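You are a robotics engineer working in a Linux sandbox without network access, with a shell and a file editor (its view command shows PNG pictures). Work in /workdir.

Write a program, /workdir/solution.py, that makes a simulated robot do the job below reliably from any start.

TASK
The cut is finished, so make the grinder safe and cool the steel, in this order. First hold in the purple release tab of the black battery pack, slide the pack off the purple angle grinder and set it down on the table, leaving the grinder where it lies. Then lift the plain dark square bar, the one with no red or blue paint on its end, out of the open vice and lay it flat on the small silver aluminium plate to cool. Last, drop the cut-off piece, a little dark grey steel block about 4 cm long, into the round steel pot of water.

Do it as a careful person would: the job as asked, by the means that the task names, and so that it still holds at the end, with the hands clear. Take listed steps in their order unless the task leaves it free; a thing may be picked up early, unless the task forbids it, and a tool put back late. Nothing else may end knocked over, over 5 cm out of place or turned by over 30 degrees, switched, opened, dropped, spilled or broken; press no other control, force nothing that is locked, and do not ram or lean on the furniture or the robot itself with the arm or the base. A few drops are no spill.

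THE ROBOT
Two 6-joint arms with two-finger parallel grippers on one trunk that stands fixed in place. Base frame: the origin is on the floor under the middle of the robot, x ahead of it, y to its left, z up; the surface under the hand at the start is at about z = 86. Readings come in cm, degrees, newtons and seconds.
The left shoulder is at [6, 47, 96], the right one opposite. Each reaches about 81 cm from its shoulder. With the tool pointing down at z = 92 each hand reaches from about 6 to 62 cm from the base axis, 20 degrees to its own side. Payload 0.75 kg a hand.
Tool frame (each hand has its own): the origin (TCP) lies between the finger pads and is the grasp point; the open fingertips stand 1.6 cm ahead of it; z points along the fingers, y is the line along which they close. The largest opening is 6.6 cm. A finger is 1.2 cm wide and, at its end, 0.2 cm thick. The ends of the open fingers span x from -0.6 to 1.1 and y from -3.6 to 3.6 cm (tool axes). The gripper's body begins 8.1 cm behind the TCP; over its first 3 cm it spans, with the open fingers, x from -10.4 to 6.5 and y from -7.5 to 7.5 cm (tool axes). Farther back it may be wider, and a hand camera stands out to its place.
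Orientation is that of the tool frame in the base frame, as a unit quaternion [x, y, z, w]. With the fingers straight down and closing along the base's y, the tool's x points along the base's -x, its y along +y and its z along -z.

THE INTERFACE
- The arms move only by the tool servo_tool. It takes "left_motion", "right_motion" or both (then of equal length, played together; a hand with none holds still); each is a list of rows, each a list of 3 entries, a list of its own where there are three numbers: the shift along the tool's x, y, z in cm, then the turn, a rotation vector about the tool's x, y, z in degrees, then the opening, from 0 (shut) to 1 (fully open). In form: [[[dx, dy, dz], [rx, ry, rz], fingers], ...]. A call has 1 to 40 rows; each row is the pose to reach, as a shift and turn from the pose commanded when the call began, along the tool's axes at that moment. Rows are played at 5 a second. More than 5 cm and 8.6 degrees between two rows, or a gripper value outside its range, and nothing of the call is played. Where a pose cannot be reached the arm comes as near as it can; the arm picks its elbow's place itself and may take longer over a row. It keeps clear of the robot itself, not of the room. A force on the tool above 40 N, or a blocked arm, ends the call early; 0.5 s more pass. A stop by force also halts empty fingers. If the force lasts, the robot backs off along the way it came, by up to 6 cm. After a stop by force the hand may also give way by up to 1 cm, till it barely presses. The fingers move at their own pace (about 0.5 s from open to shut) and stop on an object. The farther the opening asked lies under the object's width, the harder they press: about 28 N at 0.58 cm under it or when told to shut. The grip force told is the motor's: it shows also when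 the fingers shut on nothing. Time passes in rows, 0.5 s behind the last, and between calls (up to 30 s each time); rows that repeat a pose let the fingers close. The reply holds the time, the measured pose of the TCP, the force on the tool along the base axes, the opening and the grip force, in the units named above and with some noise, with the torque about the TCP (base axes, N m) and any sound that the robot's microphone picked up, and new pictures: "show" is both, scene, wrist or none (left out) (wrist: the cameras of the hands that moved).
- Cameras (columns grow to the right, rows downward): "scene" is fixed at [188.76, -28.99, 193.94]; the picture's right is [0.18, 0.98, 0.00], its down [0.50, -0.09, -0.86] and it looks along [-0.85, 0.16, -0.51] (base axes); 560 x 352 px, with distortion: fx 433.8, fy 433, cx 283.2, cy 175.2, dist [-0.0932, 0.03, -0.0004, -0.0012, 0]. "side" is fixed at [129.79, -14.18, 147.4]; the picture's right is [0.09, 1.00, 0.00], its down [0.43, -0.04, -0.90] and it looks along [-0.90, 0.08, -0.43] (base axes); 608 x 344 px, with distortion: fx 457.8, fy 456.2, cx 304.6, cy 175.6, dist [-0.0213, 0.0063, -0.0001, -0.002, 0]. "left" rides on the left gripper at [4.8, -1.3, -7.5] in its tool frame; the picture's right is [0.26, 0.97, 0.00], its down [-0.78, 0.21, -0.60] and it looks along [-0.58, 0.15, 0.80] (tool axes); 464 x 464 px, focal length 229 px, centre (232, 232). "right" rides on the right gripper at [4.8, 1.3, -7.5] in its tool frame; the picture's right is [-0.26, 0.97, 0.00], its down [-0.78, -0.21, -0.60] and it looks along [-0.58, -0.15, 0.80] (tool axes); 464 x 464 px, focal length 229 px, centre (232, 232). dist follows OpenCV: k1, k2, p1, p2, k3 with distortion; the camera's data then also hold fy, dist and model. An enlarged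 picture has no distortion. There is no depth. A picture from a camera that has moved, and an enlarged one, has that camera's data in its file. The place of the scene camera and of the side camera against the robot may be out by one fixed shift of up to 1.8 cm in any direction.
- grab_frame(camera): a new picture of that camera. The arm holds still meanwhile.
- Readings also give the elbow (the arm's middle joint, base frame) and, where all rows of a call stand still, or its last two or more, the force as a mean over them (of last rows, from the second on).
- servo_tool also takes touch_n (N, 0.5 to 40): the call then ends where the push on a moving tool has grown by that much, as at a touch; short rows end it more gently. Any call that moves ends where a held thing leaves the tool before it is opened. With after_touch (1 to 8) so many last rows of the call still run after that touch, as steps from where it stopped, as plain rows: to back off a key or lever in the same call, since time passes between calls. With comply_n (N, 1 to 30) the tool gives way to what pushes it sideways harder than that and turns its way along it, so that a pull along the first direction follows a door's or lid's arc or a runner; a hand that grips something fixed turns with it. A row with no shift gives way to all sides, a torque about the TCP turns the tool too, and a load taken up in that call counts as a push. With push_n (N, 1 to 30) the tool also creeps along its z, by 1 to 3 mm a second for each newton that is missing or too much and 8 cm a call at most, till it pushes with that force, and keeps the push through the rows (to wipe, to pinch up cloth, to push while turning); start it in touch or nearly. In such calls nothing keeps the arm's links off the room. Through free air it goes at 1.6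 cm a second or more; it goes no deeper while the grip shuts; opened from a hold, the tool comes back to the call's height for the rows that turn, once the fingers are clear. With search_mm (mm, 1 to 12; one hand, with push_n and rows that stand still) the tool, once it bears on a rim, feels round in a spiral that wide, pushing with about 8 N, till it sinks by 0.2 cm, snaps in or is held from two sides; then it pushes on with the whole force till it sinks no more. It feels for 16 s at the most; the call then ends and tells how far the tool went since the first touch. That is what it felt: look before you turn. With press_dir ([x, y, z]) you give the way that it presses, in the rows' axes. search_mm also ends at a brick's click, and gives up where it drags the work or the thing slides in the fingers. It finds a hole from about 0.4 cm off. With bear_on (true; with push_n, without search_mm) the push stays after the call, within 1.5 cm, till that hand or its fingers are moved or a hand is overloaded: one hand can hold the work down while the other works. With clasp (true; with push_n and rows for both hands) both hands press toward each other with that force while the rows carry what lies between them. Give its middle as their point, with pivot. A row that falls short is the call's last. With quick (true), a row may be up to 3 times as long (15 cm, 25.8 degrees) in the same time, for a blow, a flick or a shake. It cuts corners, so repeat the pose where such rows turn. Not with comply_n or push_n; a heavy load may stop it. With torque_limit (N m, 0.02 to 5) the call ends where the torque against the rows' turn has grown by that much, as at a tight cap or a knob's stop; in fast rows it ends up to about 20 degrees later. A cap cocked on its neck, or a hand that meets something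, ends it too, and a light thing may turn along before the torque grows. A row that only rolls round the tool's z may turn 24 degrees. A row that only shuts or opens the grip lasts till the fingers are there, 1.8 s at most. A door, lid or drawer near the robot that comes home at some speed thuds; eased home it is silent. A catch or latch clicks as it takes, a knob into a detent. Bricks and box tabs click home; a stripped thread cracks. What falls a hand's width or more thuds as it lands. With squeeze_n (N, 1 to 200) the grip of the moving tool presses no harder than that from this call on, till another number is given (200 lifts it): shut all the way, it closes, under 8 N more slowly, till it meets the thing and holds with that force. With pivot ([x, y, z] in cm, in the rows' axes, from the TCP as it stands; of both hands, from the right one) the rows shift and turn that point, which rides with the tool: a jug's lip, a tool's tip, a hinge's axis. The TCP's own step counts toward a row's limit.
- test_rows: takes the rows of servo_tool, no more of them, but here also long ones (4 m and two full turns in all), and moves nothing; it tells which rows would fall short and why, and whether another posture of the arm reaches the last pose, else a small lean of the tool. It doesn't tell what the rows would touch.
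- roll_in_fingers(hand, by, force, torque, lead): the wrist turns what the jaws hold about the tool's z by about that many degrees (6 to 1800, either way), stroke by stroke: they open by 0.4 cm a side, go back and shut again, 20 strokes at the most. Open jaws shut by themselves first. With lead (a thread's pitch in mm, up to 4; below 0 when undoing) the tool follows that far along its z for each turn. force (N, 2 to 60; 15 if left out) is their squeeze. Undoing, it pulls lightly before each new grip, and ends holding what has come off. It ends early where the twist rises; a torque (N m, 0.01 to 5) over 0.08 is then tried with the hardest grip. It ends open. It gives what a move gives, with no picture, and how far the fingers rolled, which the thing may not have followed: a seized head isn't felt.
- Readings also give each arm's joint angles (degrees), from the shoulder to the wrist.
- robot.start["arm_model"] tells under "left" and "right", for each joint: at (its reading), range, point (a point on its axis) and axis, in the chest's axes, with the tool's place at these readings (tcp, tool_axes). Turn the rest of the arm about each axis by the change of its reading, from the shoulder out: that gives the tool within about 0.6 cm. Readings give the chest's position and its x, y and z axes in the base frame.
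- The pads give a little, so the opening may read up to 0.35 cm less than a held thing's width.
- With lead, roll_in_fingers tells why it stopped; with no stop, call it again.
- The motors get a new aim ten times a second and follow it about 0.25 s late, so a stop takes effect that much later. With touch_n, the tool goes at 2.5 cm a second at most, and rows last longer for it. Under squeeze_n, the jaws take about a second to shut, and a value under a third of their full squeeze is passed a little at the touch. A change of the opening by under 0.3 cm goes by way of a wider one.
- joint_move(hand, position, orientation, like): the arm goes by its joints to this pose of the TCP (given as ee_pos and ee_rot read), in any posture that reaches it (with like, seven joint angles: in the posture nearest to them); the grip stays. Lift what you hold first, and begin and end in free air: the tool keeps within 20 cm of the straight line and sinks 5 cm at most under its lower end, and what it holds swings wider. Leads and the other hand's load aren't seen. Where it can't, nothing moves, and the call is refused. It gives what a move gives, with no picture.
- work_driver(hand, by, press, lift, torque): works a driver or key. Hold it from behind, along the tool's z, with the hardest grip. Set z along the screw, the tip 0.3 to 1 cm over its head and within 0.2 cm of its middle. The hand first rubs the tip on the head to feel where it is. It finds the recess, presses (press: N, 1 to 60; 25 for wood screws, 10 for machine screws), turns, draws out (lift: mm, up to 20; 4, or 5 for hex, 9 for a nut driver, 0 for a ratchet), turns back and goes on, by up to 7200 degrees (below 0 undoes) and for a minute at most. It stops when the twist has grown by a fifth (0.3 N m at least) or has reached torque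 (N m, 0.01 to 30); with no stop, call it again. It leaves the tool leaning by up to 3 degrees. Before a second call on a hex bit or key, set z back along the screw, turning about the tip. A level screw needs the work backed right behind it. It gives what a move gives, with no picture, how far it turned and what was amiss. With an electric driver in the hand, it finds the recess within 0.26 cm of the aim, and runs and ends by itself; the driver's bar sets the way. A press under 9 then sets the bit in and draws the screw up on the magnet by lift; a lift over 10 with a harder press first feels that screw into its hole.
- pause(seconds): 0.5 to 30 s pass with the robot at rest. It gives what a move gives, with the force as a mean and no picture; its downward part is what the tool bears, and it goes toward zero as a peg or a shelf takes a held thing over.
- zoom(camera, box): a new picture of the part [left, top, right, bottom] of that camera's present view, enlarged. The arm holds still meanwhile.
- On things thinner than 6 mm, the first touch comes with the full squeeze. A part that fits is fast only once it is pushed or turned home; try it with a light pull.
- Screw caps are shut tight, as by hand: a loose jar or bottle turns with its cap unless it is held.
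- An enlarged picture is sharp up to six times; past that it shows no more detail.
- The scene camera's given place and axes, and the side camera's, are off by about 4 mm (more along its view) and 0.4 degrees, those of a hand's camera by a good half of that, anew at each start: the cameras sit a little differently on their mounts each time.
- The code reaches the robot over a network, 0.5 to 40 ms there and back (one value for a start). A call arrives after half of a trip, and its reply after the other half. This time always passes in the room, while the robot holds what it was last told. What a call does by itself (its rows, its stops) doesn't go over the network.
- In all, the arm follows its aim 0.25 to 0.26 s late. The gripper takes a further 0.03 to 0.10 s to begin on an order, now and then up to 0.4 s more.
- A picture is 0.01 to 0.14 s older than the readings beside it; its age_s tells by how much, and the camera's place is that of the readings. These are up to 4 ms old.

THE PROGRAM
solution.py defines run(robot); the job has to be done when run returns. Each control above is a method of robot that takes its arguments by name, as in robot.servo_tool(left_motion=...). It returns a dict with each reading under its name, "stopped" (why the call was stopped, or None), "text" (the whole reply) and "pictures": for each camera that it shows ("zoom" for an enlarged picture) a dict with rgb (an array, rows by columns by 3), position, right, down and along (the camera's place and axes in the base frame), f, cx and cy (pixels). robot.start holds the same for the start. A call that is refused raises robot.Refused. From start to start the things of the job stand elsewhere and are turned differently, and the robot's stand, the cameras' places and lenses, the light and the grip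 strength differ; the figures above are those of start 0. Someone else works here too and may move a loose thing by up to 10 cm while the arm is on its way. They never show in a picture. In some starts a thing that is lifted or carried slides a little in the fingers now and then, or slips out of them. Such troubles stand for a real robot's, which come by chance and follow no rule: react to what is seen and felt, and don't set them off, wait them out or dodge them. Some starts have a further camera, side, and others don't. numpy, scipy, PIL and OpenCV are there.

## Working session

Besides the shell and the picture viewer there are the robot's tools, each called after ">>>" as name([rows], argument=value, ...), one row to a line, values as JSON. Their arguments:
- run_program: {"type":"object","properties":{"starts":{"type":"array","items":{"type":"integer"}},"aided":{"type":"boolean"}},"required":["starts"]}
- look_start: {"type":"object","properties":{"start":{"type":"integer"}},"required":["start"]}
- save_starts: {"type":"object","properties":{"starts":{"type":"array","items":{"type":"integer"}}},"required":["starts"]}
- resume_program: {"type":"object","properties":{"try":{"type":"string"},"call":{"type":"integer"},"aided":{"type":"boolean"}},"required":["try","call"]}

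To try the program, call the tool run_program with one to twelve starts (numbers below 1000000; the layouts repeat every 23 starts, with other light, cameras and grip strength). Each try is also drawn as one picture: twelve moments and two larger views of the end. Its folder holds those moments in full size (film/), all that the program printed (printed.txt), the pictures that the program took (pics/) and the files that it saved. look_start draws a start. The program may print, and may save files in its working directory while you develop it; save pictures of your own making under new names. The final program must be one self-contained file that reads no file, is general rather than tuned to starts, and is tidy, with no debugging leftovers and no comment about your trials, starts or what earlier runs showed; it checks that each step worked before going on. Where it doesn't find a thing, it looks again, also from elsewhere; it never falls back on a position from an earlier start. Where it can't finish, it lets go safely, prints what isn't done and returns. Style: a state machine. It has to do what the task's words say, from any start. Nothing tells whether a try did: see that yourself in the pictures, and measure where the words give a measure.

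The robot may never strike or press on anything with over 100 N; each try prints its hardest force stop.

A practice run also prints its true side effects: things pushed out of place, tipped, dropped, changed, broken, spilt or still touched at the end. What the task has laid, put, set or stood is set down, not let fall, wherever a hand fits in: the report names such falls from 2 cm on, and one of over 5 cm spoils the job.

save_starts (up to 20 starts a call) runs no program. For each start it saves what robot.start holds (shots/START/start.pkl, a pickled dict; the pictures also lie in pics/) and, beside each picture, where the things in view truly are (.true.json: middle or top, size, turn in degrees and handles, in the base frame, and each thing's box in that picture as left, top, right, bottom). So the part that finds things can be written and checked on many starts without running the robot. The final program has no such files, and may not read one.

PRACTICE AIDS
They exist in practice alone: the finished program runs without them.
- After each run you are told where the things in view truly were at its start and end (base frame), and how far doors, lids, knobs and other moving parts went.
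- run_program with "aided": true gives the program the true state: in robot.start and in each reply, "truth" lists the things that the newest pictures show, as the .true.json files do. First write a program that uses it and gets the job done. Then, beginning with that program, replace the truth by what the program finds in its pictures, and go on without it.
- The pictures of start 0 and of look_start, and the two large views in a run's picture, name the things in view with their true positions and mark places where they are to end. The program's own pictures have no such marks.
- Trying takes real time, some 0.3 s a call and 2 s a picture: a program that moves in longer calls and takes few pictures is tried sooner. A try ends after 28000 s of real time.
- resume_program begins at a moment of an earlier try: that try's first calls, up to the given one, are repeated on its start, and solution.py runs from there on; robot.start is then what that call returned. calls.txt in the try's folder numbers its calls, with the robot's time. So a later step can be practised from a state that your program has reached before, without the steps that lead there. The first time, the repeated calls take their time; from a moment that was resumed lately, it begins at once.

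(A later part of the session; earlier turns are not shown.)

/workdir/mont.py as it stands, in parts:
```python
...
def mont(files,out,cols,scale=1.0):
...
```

```bash
cd /workdir; cat src/f_plan.py src/g_look.py
```

```text
# ---------------------------------------------------------------- planning

HOVER = 7.0       # how far short of its goal the hand stops for a last look
BARRED = np.inf

# `hold` is the tool's pose in the frame of the thing; `span` is the thing's width between the fingers.
Grip = namedtuple("Grip", "arm hold span opening")


def pointing(heading, tilt):
    """The fingers down, then tilted toward the hand camera's side and turned about the vertical."""
    return rot(heading * Z) @ rot(tilt * Y) @ DOWN


def raised(pose, by=HOVER):
    return pose.moved(by * Z)


def backed_off(pose, by=HOVER):
    return pose @ Pose(-by * Z)


class Planner:
    """Chooses poses and ways that keep an arm clear of the table and of the known things."""

    def __init__(self, world):
        self.world = world

    def room(self, points, *skip):
        """How near the points come to any known thing but those named, up to 10."""
        gaps = [10.0]
        for name in set(self.world.anchors) - set(skip):
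            local = (~self.world[name])(points)
            local = local[np.linalg.norm(local, axis=1) < KINDS[name].size.max() + 10]
            gaps += [part.distance(local).min() for part in KINDS[name].parts if len(local)]
        return min(gaps)

    def hand_room(self, poses, opening, *skip):
        """The least room round the hand at these poses; the table counts for all but the fingers."""
        points = hand_points(opening)
        lowest = min(pose(points[points[:, 2] < -7])[:, 2].min() for pose in poses)
        return min(lowest - TABLE - 1.5, self.room(np.vstack([pose(points) for pose in poses]), *skip))

    @staticmethod
    def cheapest(options, penalty):
        """Of (cost, option) pairs, the least sum of cost and penalty, and its option; None if all are barred."""
        least, best = BARRED, None
        for cost, option in sorted(options, key=lambda pair: pair[0]):
            if cost < least:
                cost += penalty(option)
            if cost < least:
                least, best = cost, option
        return least, best

    @staticmethod
    def tightness(room, least, ample):
        return BARRED if room < least else 4 * max(ample - room, 0) / ample

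    @staticmethod
    def strain(arm, poses):
        """The penalty for poses that stretch the arm; BARRED if one is beyond its easy reach."""
        postures = [arm.easy_ik(pose) for pose in poses]
        if any(q is None for q in postures):
            return BARRED
        return max(62 - postures[0][2], 0) / 7 + np.abs(postures[0] - arm.q).max() / 300

    def route(self, arm, goal):
        """Joint readings on the way to `goal`, with the arm raised as far as it takes to pass over everything."""
        def headroom(q):
            points = arm.body(q)
            return min(self.room(points), points[:, 2].min() - TABLE - 8)

        ends = [(arm.fk(q).p, headroom(q) - 0.3) for q in (arm.q, goal)]
        raised = vec(0, -1, 0, 0, 0, 0)
        for lift in (0, 6, 12, 20, 30, 42):
            corners = [arm.q, arm.q + lift * raised, goal + lift * raised, goal]
            steps = [q for a, b in zip(corners, corners[1:]) for q in np.linspace(a, b, int(np.abs(b - a).max() / 4) + 2)[1:]]
            if all(headroom(q) > min(4, *(room + 0.3 * np.linalg.norm(arm.fk(q).p - p) for p, room in ends)) for q in steps):
                return corners[1:] if lift else [goal]
        raise Trouble("there is no clear way for the arm")

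    def vantage(self, arm, target, used, steepness):
        """A pose from which the hand's camera sees `target`, looking another way than from the poses `used`."""
        options = []
        for heading, tilt, distance in product(range(0, 360, 30), (-40, -20, 0, 20, 40), (29, 34)):
            R = pointing(heading, tilt)
            sight = R @ unit(vec(-0.3, 0, 1))
            likeness = sum(max(1 - np.linalg.norm(rotvec(R @ other.R.T)) / 70, 0) for other in used)
            pose = Pose(target - distance * sight - R @ EYE, R)
            if -sight[2] > steepness:
                options.append((distance / 20 + abs(tilt) / 60 + 3 * likeness + self.strain(arm, [pose]), pose))

        def penalty(pose):
            points = target + vec(*product((-3, 3), (-3, 3), (0.5,)))
            hidden = np.zeros(len(points), bool)
            for name in self.world.anchors:
                at = self.world[name]
                for part in KINDS[name].parts if np.linalg.norm((at.p - target)[:2]) > 6 else ():
                    hidden |= part.hides((~at)(pose(EYE)), (~at)(points))
            return 3 * hidden.mean() + self.tightness(self.hand_room([pose], WIDEST), 6, 6)

        return self.cheapest(options, penalty)[1]

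    def stick_grip(self, name, arms, slant, delivery):
        """The best way to take the bar or the piece, counting in what its `delivery` then costs."""
        length, width, _ = KINDS[name].size
        at, options = self.world[name], []
        offsets = np.arange(-7, 7.1, 0.5) if length > WIDEST else [0.0]
        spans = [(0, width), (180, width)] + ([(90, length), (270, length)] if length < WIDEST else [])
        for arm, offset, (turn, span), tilt in product(arms, offsets, spans, (0, 12, 24, 35, 42, -12, -24, -35, -42, -50)):
            lowest = TIPS * np.cos(np.radians(tilt)) + 0.6 * abs(np.sin(np.radians(tilt)))
            hold = Pose((offset, 0, lowest + (0.25 if at.p[2] < TABLE + 1 else -0.3)), pointing(turn, tilt))
            cost = 0.6 * abs(offset) + abs(abs(tilt) - slant) / 20 + (span > width) + 0.5 * arms.index(arm)
            cost += self.strain(arm, [at @ hold, backed_off(at @ hold)])
            options += [(cost + 0.7 * tight, Grip(arm, hold, span, span + 2.2 - tight)) for tight in (0, 1)]
        skip = [name] + ["plate"] * int(at.p[2] > TABLE + 0.2)

        def penalty(grip):
            poses = [backed_off(at @ grip.hold, by) for by in (0, 2, 4.5, HOVER)]
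            tightness = self.tightness(self.hand_room(poses, grip.opening, *skip), 0.3, 1.3)
            return tightness if tightness == BARRED else tightness + delivery(grip)[0]

        return self.cheapest(options, penalty)[1]

    def laying(self, grip, views=()):
        """The cost and the tool's pose of laying the bar over the middle of the plate, lengthwise if it can be."""
        plate, turns = self.world["plate"], np.arange(0, 360, 15)
        bars = [plate @ placed(0, 0, FLOORS["plate"], turn) for turn in turns]
        costs = np.abs(wrap(turns, 180)) / 60
        if views:
            patch = fill(lump(0, (-12, 12), (-1.5, 1.5), 0), 1)
            beyond = [bar(patch)[KINDS["plate"].parts[0].distance((~plate @ bar)(patch)) > 1] for bar in bars]
            costs = costs + 6 * self.world.clutter(views, beyond)

        def penalty(bar):
            poses = [raised(bar @ grip.hold, up) for up in (0, HOVER)]
            strain = self.strain(grip.arm, poses)
            if strain == BARRED:
                return strain
            return (strain + self.tightness(self.room(bar(fill(bounds("bar"))), "bar", "plate"), 1, 3.5)
                    + self.tightness(self.hand_room(poses[:1], grip.opening, "bar", "plate"), 0.3, 1.5))

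        cost, bar = self.cheapest(zip(costs, bars), penalty)
        return cost, bar and bar @ grip.hold

    def dropping(self, arm, span):
        """The cost and the tool's pose of holding the piece just inside the mouth of the pot."""
        rim = self.world["pot"](KINDS["pot"].size[2] * Z)
        options = [(abs(tilt) / 50 - depth / 3 + 0.6, Pose(rim - depth * Z, pointing(heading, tilt)))
                   for heading, tilt, depth in product(range(0, 360, 30), (-35, -24, -12, 0, 12, 24, 35), (0.3, 1.8))]
        options = [(cost + self.strain(arm, [pose, backed_off(pose)]), pose) for cost, pose in options]
        return self.cheapest(options, lambda pose: self.tightness(self.hand_room([pose], span + 1.2, "piece"), 1, 2))

    def pack_spot(self, grip, seat, views):
        """The tool's pose that stands the pack on a bare part of the table, beside its seat on the grinder."""
        ground = placed(*seat.p[:2], TABLE, seat.yaw)
        spots = [ground @ Pose((x, side * y, 0)) for x in (-2, 1, 4) for y in (11.5, 13.5, 15.5) for side in (-1, 1)]
        patch = fill(lump(0, (-5, 5), (-6, 6), 0), 0.7)
        costs = 15 * self.world.clutter(views, [spot(patch) for spot in spots])
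        costs += [np.linalg.norm(spot.p - ground.p) / 10 for spot in spots]

        def penalty(spot):
            poses = [raised(spot @ grip.hold, up) for up in (0, 10)]
            room = min(self.room(spot(fill(bounds("pack")))), self.hand_room(poses, WIDEST))
            return self.strain(grip.arm, poses) + self.tightness(room, 1.5, 3.5)

        spot = self.cheapest(zip(costs, spots), penalty)[1]
        return spot and spot @ grip.hold


# ---------------------------------------------------------------- looking for things

class Lookout:
    """Takes pictures, moves the hands to where they see well, and keeps the world up to date."""

    FIRM, FOUND = 0.55, 0.4       # shares of a thing's edges: no need to search; enough to believe a search
    STRAY = 13.0                  # how far round its last place a thing is sought first

    def __init__(self, robot, world, plan):
        self.robot, self.world, self.plan = robot, world, plan
        self.arms = list(world.arms.values())
        self.fixed = [camera for camera in ("scene", "side") if camera in robot.start["pictures"]]
        self.middle = np.mean([arm.shoulder for arm in self.arms], 0) * (1, 1, 0) + vec(43, 0, TABLE)
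        self.active = None
        self.views = []

    # ---- moving about

    def park(self, arm):
        pose = Pose(arm.shoulder + vec(24, 0, 22), DOWN)
        if np.linalg.norm(arm.pose.p - pose.p) > 5:
            arm.swing(self.plan.route(arm, arm.ik(pose)))

    def go(self, arm, pose):
        """Takes one hand to a pose in free air, with the other out of its way."""
        for other in self.arms:
            if other is not arm:
                self.park(other)
        self.active, goal = arm, arm.ik(pose)
        if goal is None:
            raise Trouble("a pose is out of reach")
        arm.swing(self.plan.route(arm, goal))

    def nearest(self, point):
        """The arms, the handier for that point first."""
        return sorted(self.arms, key=lambda arm: np.linalg.norm(arm.shoulder - point) - 15 * (arm is self.active))

    def visit(self, target, arms, used, steepness=0.6):
        """Looks at a point from a new side, with the first of the arms that can; False if none can."""
        for arm in arms:
            pose = self.plan.vantage(arm, target, used, steepness)
            if pose:
                used.append(pose)
                self.go(arm, pose)
                self.look(arm, target)
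                return True
        return False

    # ---- pictures

    def enlarged(self, camera, point, half):
        """A fixed camera's view of `half` centimetres to either side of a point."""
        picture = self.robot.start["pictures"][camera]
        x, y, depth = np.array([picture["right"], picture["down"], picture["along"]]) @ (point - picture["position"])
        size = vec(*picture["rgb"].shape[1::-1])
        reach = size * min(half * picture["f"] / depth / size[0], 0.5)
        centre = np.clip(picture["f"] * vec(x, y) / depth + (picture["cx"], picture["cy"]), reach, size - reach)
        reply = self.robot.zoom(camera=camera, box=[int(edge) for edge in (*(centre - reach), *(centre + reach))])
        return View(camera, reply["pictures"]["zoom"])

    def take_in(self, views):
        """Learns from new views, and seeks again any thing that they plainly show to be gone from its place."""
        world, self.views = self.world, views
        for view in views:
            world.admit(view)
            world.absorb(view, list(world.anchors))
        for name, (share, amount) in world.support(views, list(world.anchors)).items():
            if share < 0.25 and amount > 4 * KINDS[name].size[0]:
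                self.sees(name)

    def look(self, arm, point=None):
        """Takes in the hand camera's picture, and the fixed cameras' views round a point if one is given."""
        views = [self.enlarged(camera, point, 25) for camera in self.fixed] if point is not None else []
        self.take_in(views + [View(arm.side, self.robot.grab_frame(camera=arm.side)["pictures"][arm.side])])

    def overview(self):
        self.take_in([self.enlarged(camera, self.middle + y * Y, 36) for camera in self.fixed for y in (-25, 25)])

    # ---- finding

    def adopt(self, name, leads, views):
        """Believes the best lead of a search, if the views bear it out."""
        rate, pose = leads[0]
        if rate > self.FOUND:
            self.world.put(name, pose, 1.5)
            for view in views:
                self.world.absorb(view, [name])
        return rate > self.FOUND

    def leads(self, name, views, near=None):
        """Likely places of a thing, near a point or anywhere, as (rate, pose), best first."""
        world, found = self.world, []
        for bed in BEDS.get(name, (None,)):
            if bed is None:
                found += world.search(name, views, *((self.middle, vec(26, 54)) if near is None else (near, self.STRAY)))
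            elif bed in world and (near is None or np.linalg.norm((world[bed].p - near)[:2]) < self.STRAY + 5):
                seat = world[bed] @ JAW_SEAT
                found += (world.search(name, views, seat.p, 5, bed, yaw=seat.yaw, swing=4) if bed == "vice" else
                          world.search(name, views, world[bed].p, KINDS[bed].size[0] / 2 - 1, bed))
            if any(rate > self.FIRM + 0.1 for rate, _ in found):
                break
        return sorted(found, key=lambda lead: -lead[0])

    def firm(self, name):
        return name in self.world and self.world.share(self.views, name) > self.FIRM

    def sees(self, name, near=None):
        """Whether the latest views show a thing where it was, or else near there."""
        near = self.world[name].p if near is None else near
        return self.firm(name) or self.adopt(name, self.leads(name, self.views, near), self.views)

    def survey(self, large, small):
        """Places the things from the fixed cameras; the large ones in one camera, which brings the other into line."""
        self.overview()
        first = [view for view in self.views if view.camera == self.fixed[0]]
        for name in large:
            self.adopt(name, self.leads(name, first), first)
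        for view in self.views[len(first):]:
            self.world.absorb(view, list(self.world.anchors))
        for name in large + small:
            if name not in self.world:
                self.adopt(name, self.leads(name, self.views), self.views)
        self.views = []

    def guesses(self, name):
        """Where to look for a thing: its last place, then what the fixed cameras suggest, then all over the table."""
        if name in self.world:
            yield from [self.world[name].p] * 2
        self.world.forget(name)
        self.overview()
        yield from (pose.p for _, pose in self.leads(name, self.views)[:3])
        yield from (self.middle + (x, y, 0) for y in (0, 20, -20, 40, -40) for x in (-10, 10))

    def find(self, name):
        """Looks from one place after another until a thing is plainly seen."""
        used = []
        if self.firm(name):
            return
        for guess in self.guesses(name):
            if self.visit(guess, self.nearest(guess), used) and self.sees(name, guess):
                return
        raise Trouble(f"the {name} is nowhere to be seen")

    def study(self, arm, point):
        """Looks at a point from several sides until the arm knows where its hand truly is."""
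        used = [arm.pose] * (arm is self.active)
        for _ in range(3):
            if arm is not self.active or self.world.doubt(arm) > 0.55:
                self.visit(point, [arm], used)
```

```bash
cd /workdir; cat src/h_job.py; cat tail.py; cat e11.py; cat brief.py; cat sub.py
```

```text
# ---------------------------------------------------------------- the job

def on_pack(heading, x, z, lean):
    """The tool's pose in the pack's frame, given the point midway between its fingertips."""
    return backed_off(Pose((x, 0, z), rot(lean * Y) @ pointing(heading, 0)), TIPS)


def about(point, shift, turn):
    """A turn about a point, and a shift."""
    return Pose(point).moved(shift, turn) @ ~Pose(point)


class Job:
    """A state machine: each state is a method that does its part, checks it and gives the next state."""

    ATTEMPTS = 6

    def __init__(self, robot):
        self.robot = robot
        self.world = World({side: Arm(robot, side) for side in ("left", "right")})
        self.plan = Planner(self.world)
        self.eyes = Lookout(robot, self.world, self.plan)
        self.steps = [("the pack is not off the grinder and set down on the table", self.find_pack),
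                      ("the bar is not laid on the plate", self.find_bar),
                      ("the piece is not in the pot", self.find_piece)]
        self.grip = None          # the grip in use
        self.refuge = None        # the tool's pose at which its load can safely be left
        self.resume = None        # the state that goes on with that load

    def run(self):
        state, entered = self.survey, Counter()
        while state:
            entered[len(self.steps), state] += 1
            if entered[len(self.steps), state] > self.ATTEMPTS:
                state = {self.give_up: self.finish, self.finish: None}.get(state, self.give_up)
                continue
            try:
                state = state()
            except (Trouble, self.robot.Refused) as trouble:
                print(f"{state.__name__}: {trouble}")
                state = state if state in (self.survey, self.give_up, self.finish) else self.recover
        for step, _ in self.steps:
            print("Not done:", step)

    def next_step(self):
        del self.steps[0]
        return self.steps[0][1] if self.steps else self.finish

    def survey(self):
        self.eyes.survey(["grinder with pack", "vice", "pot"], ["bar", "plate", "piece"])
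        return self.find_pack

    # ---- taking hold and letting go

    def stays(self, name, was, within):
        """After a look: whether a thing is still where the hand is heading."""
        if not self.eyes.sees(name):
            raise Trouble(f"the {name} is no longer there")
        now = self.world[name]
        return np.linalg.norm(now.p - was.p) < within and abs(wrap(now.yaw - was.yaw, KINDS[name].period or 1)) < 6

    def shut_on(self, name, slack):
        arm = self.grip.arm
        arm.grip(0)
        if abs(arm.width - self.grip.span) > slack:
            raise Trouble(f"the fingers shut to {arm.width:.1f} cm, which is no proper grip on the {name}")
        arm.load, self.refuge = (name, ~self.grip.hold), arm.pose
        self.world.forget(name)

    def holding(self):
        return bool(self.grip and self.grip.arm.load) and self.grip.arm.width > self.grip.span - 0.7

    def check_load(self):
        if not self.holding():
            raise Trouble("the load has left the fingers")

    def let_go(self, floor=0.0):
        """Opens the fingers, notes where their load is to be looked for, and draws the hand up."""
        arm = self.grip.arm
        if arm.load:
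            pose = arm.pose @ arm.load[1]
            self.world.put(arm.load[0], placed(*pose.p[:2], TABLE + floor, pose.yaw))
        arm.grip(self.grip.opening)
        arm.load, self.resume, self.eyes.views = None, None, []
        if arm.pose.p[2] < TABLE + 16:
            arm.line(backed_off(arm.pose, 5), 0.8)

    def set_down(self, pose, floor=0.0):
        self.grip.arm.line(raised(pose, 3))
        self.check_load()
        self.grip.arm.lower(pose, 2)
        self.let_go(floor)

    def take_stick(self, name, slant, delivery, then):
        """Grips the bar or the piece after a last look from close by; False if that look finds it moved."""
        was = self.world[name]
        grip = self.plan.stick_grip(name, self.eyes.nearest(was.p), slant, delivery)
        if not grip:
            raise Trouble(f"there is no way to grip the {name}")
        self.grip, arm = grip, grip.arm
        self.eyes.study(arm, was.p)
        arm.opening = grip.opening
        self.eyes.go(arm, backed_off(was @ grip.hold))
        self.eyes.look(arm)
        if not self.stays(name, was, 1.0):
            return False
        now = self.world[name]
        pose = placed(*now.p, was.yaw + wrap(now.yaw - was.yaw, 180)) @ grip.hold
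        arm.settle(backed_off(pose, 3))
        arm.line(pose, 0.5)
        arm.settle(pose, 0.25, 1)
        if np.linalg.norm(arm.pose.p - pose.p) > 0.7:
            raise Trouble(f"the fingers did not get round the {name}")
        self.shut_on(name, 0.45)
        self.resume = then
        arm.line(raised(arm.pose, 2.5), 0.5)
        self.check_load()
        return True

    def carry_over(self, name, planned, short_of):
        """Brings the load over the plate or the pot; gives the pose to go down to, or None if that has moved."""
        self.eyes.find(name)
        was, (_, pose) = self.world[name], planned()
        if not pose:
            raise Trouble(f"there is no way to bring the load to the {name}")
        self.eyes.go(self.grip.arm, short_of(pose))
        self.eyes.look(self.grip.arm, was.p)
        return pose.moved(self.world[name].p - was.p) if self.stays(name, was, 1.5) else None

    # ---- the pack

    def find_pack(self):
        self.eyes.find("grinder with pack")
        seat = self.world["grinder with pack"] @ PACK_SEAT
        for arm, heading in product(self.eyes.nearest(seat.p), (90, -90)):
            grip = Grip(arm, on_pack(heading, -0.2, 8.15, 12), 5.53, WIDEST)
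            if self.plan.strain(arm, [raised(seat @ grip.hold, up) for up in (0, 10)]) < BARRED:
                self.eyes.study(arm, seat.p)
                self.grip, self.heading, self.spot = grip, heading, self.plan.pack_spot(grip, seat, self.eyes.views)
                if self.spot:
                    return self.grip_pack
        raise Trouble("there is no way to take the pack off and set it down")

    def grip_pack(self):
        """Sets one fingertip on the grinder's foot and the other behind the tab, then pinches the tab in."""
        arm, name = self.grip.arm, "grinder with pack"
        was = self.world[name]
        arm.opening = WIDEST
        for height, move in ((17, self.eyes.go), (12, Arm.line)):
            move(arm, self.world[name] @ PACK_SEAT @ on_pack(self.heading, -0.28, height, 0))
            self.eyes.look(arm)
            if not self.stays(name, was, 1.5):
                return self.find_pack
        seat = self.world[name] @ PACK_SEAT
        arm.settle(seat @ on_pack(self.heading, -0.28, 11.3, 0), 0.12, 4)
        astride = seat @ on_pack(self.heading, -0.28, 9, 0)
        arm.line(astride, 0.5)
        if arm.pose.p[2] > astride.p[2] + 0.5:
            raise Trouble("a finger has met the top of the pack")
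        arm.line(raised(seat @ self.grip.hold, -0.25), 0.3, free=False)
        self.shut_on("pack", 0.25)
        self.world.put("grinder", self.world[name], 0.3)
        self.world.forget(name)
        return self.free_pack

    def free_pack(self):
        """Levers the pack over its detent, with the front fingertip holding the grinder down, and slides it up."""
        arm, seat = self.grip.arm, self.world["grinder"] @ PACK_SEAT
        arm.heard = ""
        for lean in (3, 6, 9, 12):
            if "pop" not in arm.heard:
                arm.line(seat @ about((2.7, 0, 7.57), -0.3 * Z, lean * Y) @ self.grip.hold, 0.5, free=False)
        arm.line(raised(seat @ self.grip.hold, 3.5), 0.3)
        self.check_load()
        self.eyes.look(arm, seat.p)
        tipped = max(self.world.share(self.eyes.views, "grinder", about(15 * X, 0, tilt * Y)) for tilt in (4, 5, 6))
        if tipped > self.world.share(self.eyes.views, "grinder"):
            raise Trouble("the grinder came up with the pack")
        arm.line(raised(seat @ self.grip.hold, 9.5), 0.6)
        self.refuge, self.resume = self.spot, self.set_pack
        return self.set_pack

    def set_pack(self):
        arm = self.grip.arm
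        arm.line(Pose((*self.spot.p[:2], arm.pose.p[2]), self.spot.R))
        self.set_down(self.spot)
        return self.check_pack

    def check_pack(self):
        self.eyes.find("pack")
        self.eyes.find("grinder")
        return self.next_step()

    # ---- the bar

    def find_bar(self):
        self.eyes.find("plate")
        self.eyes.find("bar")
        return self.grip_bar

    def grip_bar(self):
        return self.lay_bar if self.take_stick("bar", 35, self.plan.laying, self.lay_bar) else self.grip_bar

    def lay_bar(self):
        pose = self.carry_over("plate", lambda: self.plan.laying(self.grip, self.eyes.views), raised)
        if not pose:
            return self.lay_bar
        self.set_down(pose, FLOORS["plate"])
        return self.check_bar

    def check_bar(self):
        self.eyes.find("bar")
        self.eyes.find("plate")
        off = (~self.world["plate"])(self.world["bar"].p)
        if np.any(np.abs(off[:2]) > KINDS["plate"].size[:2] / 4):
            raise Trouble("the bar does not lie over the middle of the plate")
        return self.next_step()

    # ---- the piece

    def piece_in_pot(self):
        return np.linalg.norm(self.world["piece"].p - self.world["pot"].p) < KINDS["pot"].size[0] / 2

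    def find_piece(self):
        self.eyes.find("piece")
        return self.next_step() if self.piece_in_pot() else self.grip_piece

    def grip_piece(self):
        dropping = lru_cache(self.plan.dropping)
        taken = self.take_stick("piece", 0, lambda grip: dropping(grip.arm, grip.span), self.drop_piece)
        return self.drop_piece if taken else self.grip_piece

    def drop_piece(self):
        self.grip = self.grip._replace(opening=self.grip.span + 1.2)
        pose = self.carry_over("pot", lambda: self.plan.dropping(self.grip.arm, self.grip.span), backed_off)
        if not pose:
            return self.drop_piece
        self.grip.arm.line(pose)
        self.check_load()
        self.let_go(FLOORS["pot"])
        return self.check_piece

    def check_piece(self):
        pot = self.world["pot"].p
        self.eyes.visit(pot, self.eyes.nearest(pot), [], 0.93)
        return self.next_step() if self.eyes.sees("piece") and self.piece_in_pot() else self.find_piece

    # ---- when things go wrong, and the end

    def leave_load(self):
        """Sets down whatever the hand still holds, and frees the hand."""
        arm = self.grip.arm
        if self.holding():
            if np.linalg.norm((arm.pose.p - self.refuge.p)[:2]) > 2:
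                self.eyes.go(arm, raised(self.refuge, 3))
            arm.lower(self.refuge, 2)
        self.let_go()

    def recover(self):
        """Goes on with a load that is still held; otherwise takes the step up again from its beginning."""
        self.eyes.views = []
        if self.holding() and self.resume:
            return self.resume
        if self.grip:
            self.leave_load()
        return self.steps[0][1]

    def give_up(self):
        if self.grip:
            self.leave_load()
        return self.finish

    def finish(self):
        for arm in self.eyes.arms:
            self.eyes.park(arm)


def run(robot):
    Job(robot).run()


# ======================= development only
import pickle, time, traceback
np.set_printoptions(precision=2, suppress=True, linewidth=220)
_out = open('out.txt', 'w'); _T = {}; _LOG = []; _N = [0]; _t0 = time.time(); _print = print
def say(*a):
    _out.write(' '.join(f'{x:.2f}' if isinstance(x, float) else str(x) for x in a) + '\n'); _out.flush()
def print(*a):
    say('PRINT', *a); _print(*a)
def _pack(r):
    r = dict(r); r['pictures'] = {k: dict(p, rgb=cv2.imencode('.png', p['rgb'])[1]) for k, p in r.get('pictures', {}).items()}; return r
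class _Spy:
    def __init__(s, robot):
        s.r = robot; s.Refused = robot.Refused; s.start = robot.start; _LOG.append(('start', {}, _pack(s.start))); s.note(s.start)
    def note(s, r):
        for t in r.get('truth', []): _T[t['name']] = t
    def __getattr__(s, n):
        def f(**k):
            if time.time() - _t0 > 1200: raise RuntimeError('dev time limit')
            r = getattr(s.r, n)(**k); _LOG.append((n, k, _pack(r))); s.note(r); s.last = r
            if r.get('stopped') or r.get('heard'): say('   !', len(_LOG) - 1, r.get('stopped'), r.get('heard'))
            return r
        return f
def _true(n):
    m = {'bar': 'square steel bar', 'plate': 'aluminium coupon', 'piece': 'steel sample', 'pot': 'quench pot', 'pack': 'battery pack'}
    if n in m and m[n] in _T: t = _T[m[n]]; return placed(*t['centre'], t['yaw'])
    if n.startswith('grinder') and 'cut-off disc' in _T: c = _T['cut-off disc']['centre']; return placed(c[0] - 13.1, c[1], 86, _T.get('angle grinder', {}).get('yaw', 0))
    if n == 'vice' and 'vice jaw' in _T: c = _T['vice jaw']['centre']; return placed(c[0] - 1.7, c[1], 86, 0)
def _err(n, p):
    t = _true(n)
    return np.r_[p.p[:2], p.yaw] if t is None else np.r_[(p.p - t.p)[:2], wrap(p.yaw - t.yaw, KINDS[n].period or 1e-6)]
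def _wrap(cls, name, after):
    f = getattr(cls, name)
    def g(s, *a, **k):
        r = f(s, *a, **k); after(s, r, *a, **k); return r
    g.__name__ = name; setattr(cls, name, g)
def _draw(W, view):
    im = (255 * (view.rgb[..., ::-1] / 255.) ** .7).astype('u1').copy()
    cs, _ = cv2.findContours(view.open, cv2.RETR_LIST, cv2.CHAIN_APPROX_SIMPLE); cv2.drawContours(im, cs, -1, (255, 128, 0), 1)
    for u in view.project(W.marks(view, list(W.anchors), 9).points): cv2.circle(im, tuple(map(int, u * 16)), 10, (0, 255, 255), -1, cv2.LINE_AA, 4)
    cv2.putText(im, f'{_N[0]} {view.camera}', (5, 18), 0, .6, (0, 0, 255), 2); cv2.imwrite(f'o{_N[0]:03d}.jpg', im); _N[0] += 1
def _took(s, r, views):
    for v in views:
        say(f'   view {_N[0]} call {len(_LOG) - 1}', v.camera, ' '.join(f'{n[:5]} {a:.2f}/{b:.0f}' for n, (a, b) in s.world.support([v], list(s.world.anchors)).items()),
            *((s.world.arms[v.camera].offset, s.world.doubt(s.world.arms[v.camera])) if v.camera in s.world.arms else ())); _draw(s.world, v)
def _moved(s, r, end, *a, **k):
    rp = s.robot.last
    say('      line', len(_LOG) - 1, end.p, 'err', s.pose.p - end.p, rotvec(s.pose.R @ end.R.T), 'F', np.array(rp[s.side + '_contact_force']), 'w', s.width)
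_wrap(Lookout, 'take_in', _took)
_wrap(Lookout, 'leads', lambda s, r, n, *a, **k: say('   leads', n, *[f'{x:.2f}{_err(n, p)}' for x, p in r[:1] + [e for e in r if np.linalg.norm(e[1].p - r[0][1].p) > 2.5][:2]]))
_wrap(Lookout, 'sees', lambda s, r, n, *a, **k: say('   sees', n, r, *((float(s.world.share(s.views, n)), _err(n, s.world[n])) if n in s.world else ())))
_wrap(Lookout, 'go', lambda s, r, arm, p: say('   go', arm.side, p.p, 'z', p.R[:, 2], 'q', arm.q.round(), 'err', arm.pose.p - p.p))
_wrap(Arm, 'line', _moved)
_wrap(Arm, 'grip', lambda s, r, o: say('      grip', o, s.width))
_wrap(Planner, 'route', lambda s, r, arm, g: len(r) > 1 and say('   raised', float(g[1] - r[1][1])))
_wrap(Planner, 'stick_grip', lambda s, r, *a: say('   grip', r and (r.arm.side, r.hold.p, r.hold.R[:, 2], r.hold.R[:, 0], r.opening)))
_wrap(Lookout, 'firm', lambda s, r, n: n in s.world and s.views and say('   firm', n, r, float(s.world.share(s.views, n)), _err(n, s.world[n])))
_wrap(Job, 'let_go', lambda s, r, *a: say('   let go'))
_wrap(Job, 'check_load', lambda s, r: say('   held', [(n[:8], _T[n]['centre'], _T[n]['tilt']) for n in ('battery pack', 'square steel bar', 'steel sample') if n in _T and s.grip.arm.load[0] in n.replace('sample', 'piece')]))
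def _state(n):
    f = getattr(Job, n)
    def g(s):
        say(f'== {n} call {len(_LOG) - 1} t {time.time() - _t0:.0f}'); return f(s)
    g.__name__ = n; setattr(Job, n, g)
for _n in [n for n in vars(Job) if n.split('_')[0] in ('survey', 'find', 'grip', 'free', 'set', 'lay', 'drop', 'recover', 'give', 'finish', 'check') and n not in ('check_load', 'set_down')]: _state(_n)
def run(robot):
    try: Job(_Spy(robot)).run()
    except Exception: say(traceback.format_exc()); _print(traceback.format_exc()[-600:])
    say(f'END t {time.time() - _t0:.0f}'); pickle.dump(_LOG, open('log.pkl', 'wb'))
import pickle
np.set_printoptions(precision=2,suppress=True,linewidth=200)
_f=open('out.txt','w')
def say(*a): _f.write(' '.join(map(str,a))+'\n'); _f.flush()
class Rb:
    def __init__(s,robot):
        s.r=robot; s.start=dict(robot.start); s.S=200
        if 'arm_model' not in s.start: s.start['arm_model']=MODEL
    def servo_tool(s,**k):
        s.last=s.r.servo_tool(squeeze_n=s.S,**k); return s.last
def run(robot):
    rb=Rb(robot); a=Arm(rb,'right'); a.offset=vec(0.23,-0.02,0.05,0.97,-0.03,-3.07)
    seat=placed(37.97,-30.43,86.85,0.2); astride=seat@on_pack(90,-.28,9,0)
    def go(p,step=.4,free=False):
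        try: a.line(p,step,free)
        except Trouble as t: say('   stop',str(t)[:90])
        log.append(f"[{a.pose.p[2]-p.p[2]:.2f} Fz{rb.last['right_contact_force'][2]:.0f} w{a.width} {rb.last.get('heard','')}]")
        return 'pop' in a.heard
    def grip(o):
        try: a.grip(o); a.grip(o)
        except Trouble as t: say('   stop',str(t)[:90])
        log.append(f"<Fz{rb.last['right_contact_force'][2]:.0f} w{a.width} g{rb.last['right_grip_force']} {a.heard}>")
    def hold(lean): return on_pack(90,-.2,7.46+3.3*np.sin(np.radians(lean)),lean)
    def trial(lean,press,moves):
        H=hold(lean); go(raised(seat@H,-press),.3); a.heard=''; grip(0)
        for (roll,more,dz) in moves:
            if go(seat@about((2.7,-.6*np.sign(roll),7.57),dz*Z,(roll,more,0))@H): break
        popped='pop' in a.heard
        if popped: go(raised(seat@H,-.5))
        grip(WIDEST); go(astride,.5,True); a.settle(astride,.15,2)
        return popped
    for name,args in METHODS:
        for S in SQUEEZES:
            rb.S=S; log=[]; p=trial(*args); say(name,S,'POP' if p else '-',*log)
            if p:
                t={t['name']:t for t in robot.grab_frame(camera='right')['truth']}; say('    ',t['battery pack']['centre'],t['battery pack']['tilt'],t['angle grinder']['centre'])
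                break
SQUEEZES=(11,14,17,20,200)
METHODS=[('preload',(12,.8,[(0,0,0),(0,0,.6)])),('roll',(12,.3,[(4,2,-.3),(8,4,-.3),(12,6,-.3)])),('lean8',(8,.3,[(0,3,-.3),(0,6,-.3),(0,9,-.3)]))]
import sys,glob,re
for a in sys.argv[1:]:
  for d in sorted(glob.glob(f'/workdir/runs/{a}*')):
    L=open(d+'/out.txt').read().split('\n'); o=[]; F=0
    for l in L:
        if l.startswith('=='): o.append(l.split()[1]+':'+l.split()[3])
        elif l.startswith(('PRINT','END','Trace')) or 'Error' in l: o.append('['+l[:130]+']')
        elif l.startswith('   !'): o.append('('+re.sub(r'stopped in row \d+ \(\w+ hand\): | None','',l[5:])[:70]+')')
        m=re.search(r' F \[([^\]]*)\]',l)
        if m: F=max(F,sum(float(x)**2 for x in m.group(1).split())**.5)
    print(d.split('/')[-1],f'F{F:.0f}',' '.join(o))
def sub(f,a,b,c=1):
    f='/workdir/'+f; s=open(f).read(); assert a in s,(f,a); open(f,'w').write(s.replace(a,b,c))
def between(f,a,b,new):
    f='/workdir/'+f; s=open(f).read(); i=s.index(a); j=s.index(b,i) if b else len(s); open(f,'w').write(s[:i]+new+s[j:])
```

```bash
cd /workdir; cat runs/018_start1/out.txt | head -70; ls runs/018_start1 runs/018_start1/film runs/019_start1; cat runs/019_start1/out.txt; cat runs/018_start1/calls.txt | head -30
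```

```text
== survey call 0 t 0
   view 0 call 4 scene 
   view 1 call 4 scene 
   view 2 call 4 side 
   view 3 call 4 side 
   leads grinder with pack 0.52[ 49.94 -30.03   0.9 ] 0.41[  25.34  -30.41 -180.  ] 0.40[  30.37   -9.18 -177.01]
   leads vice 0.67[-1.37  0.37  0.  ] 0.41[ -6.89   0.37 178.93] 0.21[-22.31  11.71 169.01]
   leads pot 0.68[-1.09  0.37  0.  ] 0.28[15.75 55.89  0.  ] 0.22[-11.29 -34.43   0.  ]
   leads bar 0.74[-1.39  0.3  -0.12]
   leads plate 0.78[-1.33  0.39 -0.08] 0.61[27.55 12.95 52.01] 0.54[ 24.99  15.55 -36.01]
   leads piece 0.64[-1.37  0.27  0.14] 0.53[-12.57 -55.95 -42.  ] 0.47[ 18.31 -38.83  48.  ]
== find_pack call 4 t 64
   go right [ 47.38 -30.34 106.28] z [ 0.  0. -1.] q [22. 18. 66. -0. 97. 22.] err [-0.04  0.05 -0.18]
   view 4 call 8 scene grind 0.64/171 vice 0.80/192 bar 0.83/22
   view 5 call 8 side grind 0.72/199 vice 0.77/320 pot 0.75/76 bar 0.80/44
   view 6 call 8 right grind 0.79/138 vice 0.73/90 bar 0.78/17 [ 0.28 -0.03  0.17  0.86 -0.39 -2.98] 0.54
   firm grinder with pack True 0.71 [-0.58  0.09  0.23]
   sees grinder with pack True 0.71 [-0.58  0.09  0.23]
== grip_pack call 8 t 99
   go right [ 37.44 -30.47 105.45] z [ 0.  0. -1.] q [ 28.  -1.  92.  -2.  89. -60.] err [ 0.02 -0.16 -0.18]
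   view 7 call 10 right grind 0.82/136 vice 0.79/95 pot 0.77/56 bar 0.83/32 plate 0.74/22 [ 0.19 -0.02  0.02  0.95 -0.03 -3.02] 0.37
   firm grinder with pack True 0.82 [-0.34  0.12  0.23]
   sees grinder with pack True 0.82 [-0.34  0.12  0.23]
      line 11 [ 37.68 -30.44 100.45] err [ 0.07 -0.11  0.07] [-0.06 -0.11  0.17] F [1.  1.1 6.5] w 6.57
   view 8 call 12 right grind 0.84/152 vice 0.81/105 pot 0.69/57 bar 0.90/32 plate 0.65/22 [ 0.23 -0.02  0.05  0.97 -0.03 -3.07] 0.36
   firm grinder with pack True 0.84 [-0.33  0.12  0.21]
   sees grinder with pack True 0.84 [-0.33  0.12  0.21]
      line 13 [ 37.69 -30.43  99.75] err [ 0.03 -0.11 -0.11] [-0.06 -0.06  0.27] F [ 1.5 -0.1  5.3] w 6.57
      line 14 [ 37.69 -30.43  99.75] err [ 0.02 -0.03  0.02] [-0.03  0.29 -0.27] F [-10.6  -6.8  -5.4] w 6.57
      line 15 [ 37.69 -30.43  97.45] err [-0.04  0.1  -0.2 ] [-0.24  0.07  0.21] F [ 1.9 -0.7  6.6] w 6.57
      line 16 [ 38.1  -30.43  96.32] err [0.07 0.19 0.45] [ 0.38 -0.7   0.16] F [-12.   -4.4   4.1] w 6.54
   ! 17 None click
      grip 0 5.51
== free_pack call 17 t 119
      line 18 [ 38.22 -30.43  96.4 ] err [0.11 0.2  0.35] [ 0.39 -1.14  0.13] F [-16.7  -3.6   2.6] w 5.60
      line 19 [ 38.34 -30.43  96.52] err [0.03 0.25 0.41] [ 0.32 -1.08  0.11] F [-15.6  -4.1   2.9] w 5.71
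      line 20 [ 38.47 -30.43  96.64] err [0.06 0.24 0.5 ] [ 0.26 -0.61 -0.01] F [-17.7  -5.6   3.2] w 5.78
      line 21 [ 38.6  -30.43  96.75] err [0.02 0.25 0.54] [ 0.25 -0.86 -0.11] F [-16.   -5.2   4.4] w 5.81
   ! 22 stopped in row 16 (right hand): the held thing left the tool; the commanded pose is now the measured one None
PRINT free_pack: stopped in row 16 (right hand): the held thing left the tool; the commanded pose is now the measured one
== recover call 22 t 128
      grip 6.60 6.58
      line 24 [ 39.33 -30.37 104.6 ] err [-0.02 -0.04  0.69] [ 0.48 -1.14  0.2 ] F [-13.4  -5.5  -6.8] w 6.58
   let go
== find_pack call 24 t 131
   view 9 call 28 scene vice 0.80/188 pot 0.82/26 bar 0.86/57 piece 0.37/3 grind 0.70/106 pack 0.57/41
   view 10 call 28 scene vice 0.81/156 pot 0.87/23 bar 0.88/46 plate 0.92/53 piece 0.75/12
   view 11 call 28 side vice 0.79/211 pot 0.79/85 bar 0.61/30 piece 0.84/20 grind 0.68/73 pack 0.11/24
   view 12 call 28 side vice 0.74/134 pot 0.76/54 bar 0.59/19 plate 0.92/59 piece 0.77/13 grind 0.66/44 pack 0.20/15
   leads grinder with pack 0.24[ 13.69   7.74 -87.1 ] 0.18[  8.52  11.64 100.33] 0.18[ 19.24  11.72 -14.13]
   go right [ 54.73 -22.76 103.85] z [ 0.34  0.   -0.94] q [ 30.  26.  59. -11.  78.  34.] err [0.15 0.06 0.27]
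   view 13 call 32 scene vice 0.75/116 grind 0.59/116
   view 14 call 32 side vice 0.80/294 bar 0.81/41 grind 0.65/99 pack -0.07/9
   view 15 call 32 right vice 0.78/80 grind 0.62/75 [-0.01  0.28 -0.27  0.83 -0.3  -3.05] 0.36
   leads grinder with pack 0.22[  4.12   0.35 -73.69] 0.20[ 14.14   7.52 -86.2 ] 0.20[ 0.82 11.69 92.78]
   sees grinder with pack False
   go right [ 54.65 -27.8  103.8 ] z [ 0.32  0.56 -0.77] q [ 11.  14.  84.  34.  58. 121.] err [ 0.18 -0.05  0.  ]
   firm pack False 0.14 [ 1.72 -0.05  0.13]
   leads pack 0.62[-0.56 -0.05 -5.42] 0.54[-1.24 -7.96 -5.42] 0.50[  3.8   -0.05 174.58]
   sees pack True 0.89 [ -1.89  -0.43 -36.55]
   view 16 call 37 scene vice 0.80/190 grind 0.57/126
   view 17 call 37 side vice 0.80/290 pot 0.57/28 bar 0.77/40 grind 0.70/114 pack 0.91/27
   view 18 call 37 right vice 0.82/204 pot 0.43/2 bar 0.93/50 grind 0.64/96 pack 0.83/6 [ 0.    0.28 -0.31  0.83 -0.37 -3.21] 0.33
   leads grinder with pack 0.19[ 1.65 -0.7  -1.62] 0.17[  5.74  -0.02 -69.68] 0.15[ 13.73   8.23 -87.22]
   sees grinder with pack False
   go right [ 60.21 -18.78 103.8 ] z [ 0.64  0.   -0.77] q [  34.   30.   60.  -26.   58. -135.] err [0.13 0.19 0.2 ]
   view 19 call 43 scene vice 0.79/74 grind 0.58/101
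   view 20 call 43 side vice 0.81/220 bar 0.84/30 grind 0.68/84
   view 21 call 43 right vice 0.80/151 pot 0.83/2 bar 0.91/42 grind 0.55/47 [ 0.    0.31 -0.42  0.7  -0.42 -3.02] 0.33
   leads grinder with pack 0.20[  4.8    0.28 -71.47] 0.18[   8.17    6.5  -112.24] 0.16[ 13.09   5.38 -91.88]
runs/018_start1:
calls.txt
film
film.png
log.pkl
o000.jpg
o001.jpg
o002.jpg
o003.jpg
o004.jpg
o005.jpg
o006.jpg
o007.jpg
o008.jpg
o009.jpg
o010.jpg
o011.jpg
o012.jpg
o013.jpg
o014.jpg
o015.jpg
o016.jpg
o017.jpg
o018.jpg
o019.jpg
o020.jpg
o021.jpg
o022.jpg
o023.jpg
o024.jpg
o025.jpg
o026.jpg
o027.jpg
o028.jpg
o029.jpg
o030.jpg
o031.jpg
o032.jpg
o033.jpg
o034.jpg
o035.jpg
o036.jpg
o037.jpg
o038.jpg
o039.jpg
o040.jpg
o041.jpg
o042.jpg
o043.jpg
o044.jpg
o045.jpg
o046.jpg
o047.jpg
o048.jpg
o049.jpg
o050.jpg
o051.jpg
o052.jpg
o053.jpg
o054.jpg
o055.jpg
o056.jpg
o057.jpg
o058.jpg
o059.jpg
o060.jpg
o061.jpg
o062.jpg
o063.jpg
o064.jpg
o065.jpg
o066.jpg
o067.jpg
o068.jpg
o069.jpg
o070.jpg
o071.jpg
o072.jpg
o073.jpg
o074.jpg
o075.jpg
o076.jpg
o077.jpg
o078.jpg
o079.jpg
o080.jpg
o081.jpg
o082.jpg
o083.jpg
o084.jpg
o085.jpg
o086.jpg
o087.jpg
o088.jpg
o089.jpg
o090.jpg
o091.jpg
o092.jpg
o093.jpg
o094.jpg
o095.jpg
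o096.jpg
o097.jpg
o098.jpg
o099.jpg
o100.jpg
o101.jpg
o102.jpg
o103.jpg
o104.jpg
o105.jpg
o106.jpg
o107.jpg
o108.jpg
o109.jpg
o110.jpg
o111.jpg
o112.jpg
o113.jpg
o114.jpg
o115.jpg
o116.jpg
o117.jpg
o118.jpg
o119.jpg
o120.jpg
o121.jpg
o122.jpg
o123.jpg
o124.jpg
o125.jpg
o126.jpg
o127.jpg
o128.jpg
o129.jpg
o130.jpg
o131.jpg
o132.jpg
o133.jpg
o134.jpg
o135.jpg
o136.jpg
o137.jpg
o138.jpg
o139.jpg
o140.jpg
o141.jpg
o142.jpg
o143.jpg
o144.jpg
o145.jpg
o146.jpg
o147.jpg
o148.jpg
o149.jpg
o150.jpg
o151.jpg
o152.jpg
o153.jpg
o154.jpg
o155.jpg
o156.jpg
o157.jpg
o158.jpg
o159.jpg
o160.jpg
o161.jpg
o162.jpg
o163.jpg
o164.jpg
o165.jpg
o166.jpg
o167.jpg
o168.jpg
o169.jpg
o170.jpg
o171.jpg
o172.jpg
o173.jpg
o174.jpg
o175.jpg
o176.jpg
o177.jpg
o178.jpg
o179.jpg
o180.jpg
o181.jpg
o182.jpg
o183.jpg
o184.jpg
o185.jpg
o186.jpg
o187.jpg
o188.jpg
o189.jpg
o190.jpg
o191.jpg
o192.jpg
o193.jpg
o194.jpg
o195.jpg
o196.jpg
o197.jpg
o198.jpg
o199.jpg
o200.jpg
o201.jpg
o202.jpg
o203.jpg
o204.jpg
o205.jpg
o206.jpg
o207.jpg
o208.jpg
o209.jpg
o210.jpg
o211.jpg
o212.jpg
o213.jpg
o214.jpg
o215.jpg
o216.jpg
o217.jpg
o218.jpg
o219.jpg
o220.jpg
o221.jpg
o222.jpg
o223.jpg
out.txt
pics
printed.txt
solution.py

runs/018_start1/film:
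00_0s.png
01_56s.png
02_141s.png
03_309s.png
04_459s.png
05_597s.png
06_753s.png
07_1008s.png
08_1292s.png
09_1730s.png
10_2193s.png
11_2614s.png

runs/019_start1:
calls.txt
film
film.png
out.txt
printed.txt
solution.py
preload 11 - [0.91 Fz18 w6.38 ] <Fz20 w5.53 g9.9 click> [0.10 Fz-8 w5.58 ] [-0.39 Fz-10 w5.58 ] <Fz-4 w6.59 g0.1 click> [-0.99 Fz2 w6.59 ]
preload 14 - [0.88 Fz8 w6.44 ] <Fz9 w5.53 g12.5 click> [0.04 Fz-17 w5.56 ] [-0.19 Fz-18 w5.55 ] <Fz-7 w6.62 g0.1 click> [-0.11 Fz2 w6.62 ]
preload 17 - [0.89 Fz9 w6.53 ] <Fz14 w5.53 g15.5 click> [0.11 Fz-15 w5.53 ] [-0.14 Fz-17 w5.55 ] <Fz-7 w6.58 g0.1 click> [-0.08 Fz2 w6.58 ]
preload 20 - [0.91 Fz9 w6.47 ] <Fz10 w5.55 g21.8 click> [0.22 Fz-16 w5.56 ] [0.04 Fz-18 w5.52 ] <Fz-4 w6.6 g0.0 click> [-0.09 Fz2 w6.6 ]
preload 200 - [0.87 Fz8 w6.51 ] <Fz12 w5.54 g22.0 click> [0.06 Fz-15 w5.55 ] [-0.17 Fz-19 w5.54 ] <Fz-7 w6.63 g0.0 click> [-0.06 Fz2 w6.63 ]
roll 11 - [0.46 Fz2 w6.54 ] <Fz1 w5.57 g9.4 click> [0.40 Fz1 w5.61 ] [0.46 Fz-0 w5.74 ] [0.50 Fz4 w5.77 ] <Fz6 w6.49 g0.1 click> [-0.02 Fz1 w6.61 ]
roll 14 - [0.48 Fz1 w6.52 ] <Fz8 w5.56 g13.6 click> [0.37 Fz4 w5.6 ] [0.49 Fz-1 w5.7 ] [0.52 Fz2 w5.75 ] <Fz6 w6.5 g0.1 click> [-0.03 Fz3 w6.59 ]
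roll 17 - [0.46 Fz2 w6.56 ] <Fz4 w5.52 g14.4 click> [0.34 Fz3 w5.6 ] [0.44 Fz-1 w5.67 ] [0.47 Fz-1 w5.74 ] <Fz7 w6.47 g0.0 click> [0.06 Fz1 w6.58 ]
roll 20 - [0.48 Fz3 w6.55 ] <Fz3 w5.55 g21.9 click> [0.39 Fz0 w5.59 ] [0.43 Fz2 w5.65 ] [0.51 Fz2 w5.72 ] <Fz7 w6.46 g0.0 click> [-0.12 Fz1 w6.58 ]
roll 200 - [0.46 Fz3 w6.5 ] <Fz2 w5.5 g21.9 click> [0.40 Fz0 w5.62 ] [0.45 Fz5 w5.67 ] [0.49 Fz4 w5.74 ] <Fz8 w6.44 g0.1 click> [-0.02 Fz2 w6.62 ]
lean8 11 - [0.44 Fz3 w6.55 ] <Fz5 w5.52 g9.3 click> [0.34 Fz0 w5.52 ] [0.41 Fz0 w5.64 ] [0.41 Fz2 w5.73 ] <Fz7 w6.44 g0.0 click> [-0.21 Fz1 w6.6 ]
lean8 14 - [0.44 Fz2 w6.53 ] <Fz2 w5.46 g11.7 click> [0.37 Fz-1 w5.53 ] [0.42 Fz1 w5.6 ] [0.42 Fz2 w5.73 ] <Fz6 w6.46 g0.1 click> [-0.09 Fz2 w6.58 ]
lean8 17 - [0.39 Fz0 w6.54 ] <Fz-1 w5.44 g14.4 click> [0.38 Fz-1 w5.52 ] [0.40 Fz-1 w5.59 ] [0.38 Fz0 w5.72 ] <Fz8 w6.4 g0.2 click> [-0.08 Fz1 w6.61 ]
lean8 20 - [0.40 Fz0 w6.57 ] <Fz4 w5.43 g21.5 click> [0.36 Fz-1 w5.5 ] [0.42 Fz-2 w5.6 ] [0.44 Fz-1 w5.7 ] <Fz5 w6.48 g0.1 click> [-0.04 Fz1 w6.58 ]
lean8 200 - [0.45 Fz2 w6.55 ] <Fz2 w5.38 g21.8 click> [0.35 Fz-3 w5.5 ] [0.38 Fz-3 w5.61 ] [0.41 Fz0 w5.75 ] <Fz6 w6.45 g0.1 click> [0.01 Fz2 w6.61 ]
1 0.1 s zoom
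2 0.5 s zoom
3 1.0 s zoom
4 1.4 s zoom
5 35.1 s servo_tool
6 35.1 s zoom
7 35.3 s zoom
8 35.5 s grab_frame
9 43.3 s servo_tool
10 43.3 s grab_frame
11 46.5 s servo_tool
12 46.5 s grab_frame
13 48.6 s servo_tool
14 49.7 s servo_tool
15 51.6 s servo_tool
16 55.8 s servo_tool
17 57.7 s servo_tool
18 59.2 s servo_tool
19 60.8 s servo_tool
20 62.3 s servo_tool
21 63.8 s servo_tool
22 67.5 s servo_tool
23 69.2 s servo_tool
24 71.5 s servo_tool
25 71.5 s zoom
26 71.8 s zoom
27 72.0 s zoom
28 72.2 s zoom
29 107.2 s servo_tool
30 107.2 s zoom
```

View /workdir/start0/pics/000_side.png

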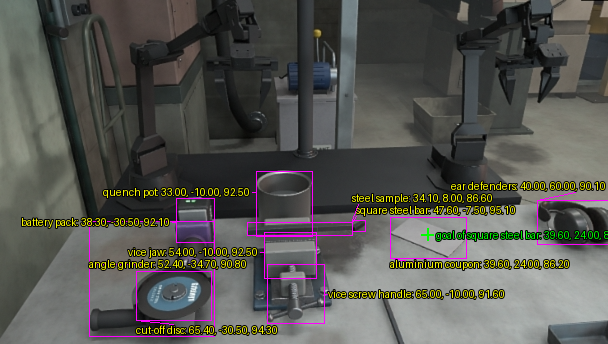

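```bash
cd /workdir; ls runs/018_start1/pics | head -60; ls v | head -80; cat mont.py
```

```text
000_left.json
000_left.png
000_right.json
000_right.png
000_scene.json
000_scene.png
000_side.json
000_side.png
001_zoom.json
001_zoom.png
002_zoom.json
002_zoom.png
003_zoom.json
003_zoom.png
004_zoom.json
004_zoom.png
007_zoom.json
007_zoom.png
008_zoom.json
008_zoom.png
009_right.json
009_right.png
012_right.json
012_right.png
014_right.json
014_right.png
031_zoom.json
031_zoom.png
032_zoom.json
032_zoom.png
033_zoom.json
033_zoom.png
034_zoom.json
034_zoom.png
037_zoom.json
037_zoom.png
038_zoom.json
038_zoom.png
039_right.json
039_right.png
043_zoom.json
043_zoom.png
044_zoom.json
044_zoom.png
045_right.json
045_right.png
050_zoom.json
050_zoom.png
051_zoom.json
051_zoom.png
052_right.json
052_right.png
055_zoom.json
055_zoom.png
056_zoom.json
056_zoom.png
057_right.json
057_right.png
061_zoom.json
061_zoom.png
a.png
b.png
import sys,cv2,numpy as np
def mont(files,out,cols,scale=1.0):
    ims=[cv2.imread(f) if isinstance(f,str) else f for f in files]
    h=max(i.shape[0] for i in ims); w=max(i.shape[1] for i in ims)
    rows=(len(ims)+cols-1)//cols
    M=np.zeros((rows*h,cols*w,3),np.uint8)
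    for k,i in enumerate(ims):
        M[k//cols*h:k//cols*h+i.shape[0],k%cols*w:k%cols*w+i.shape[1]]=i
    if scale!=1: M=cv2.resize(M,None,fx=scale,fy=scale,interpolation=cv2.INTER_CUBIC if scale>1 else cv2.INTER_AREA)
    cv2.imwrite(out,M)
if __name__=='__main__':
    mont(sys.argv[4:],sys.argv[1],int(sys.argv[2]),float(sys.argv[3]))
```

```bash
cd /workdir; python - <<'E'
import cv2,numpy as np
from mont import mont
fs=['runs/018_start1/pics/%s.png'%n for n in ('009_right','012_right','014_right','045_right','052_right','057_right')]
ims=[(255*(cv2.imread(f)/255.)**.6).astype('u1') for f in fs]
mont(ims,'v/a.png',3,1.2)
E
```

```text
(no output)
```

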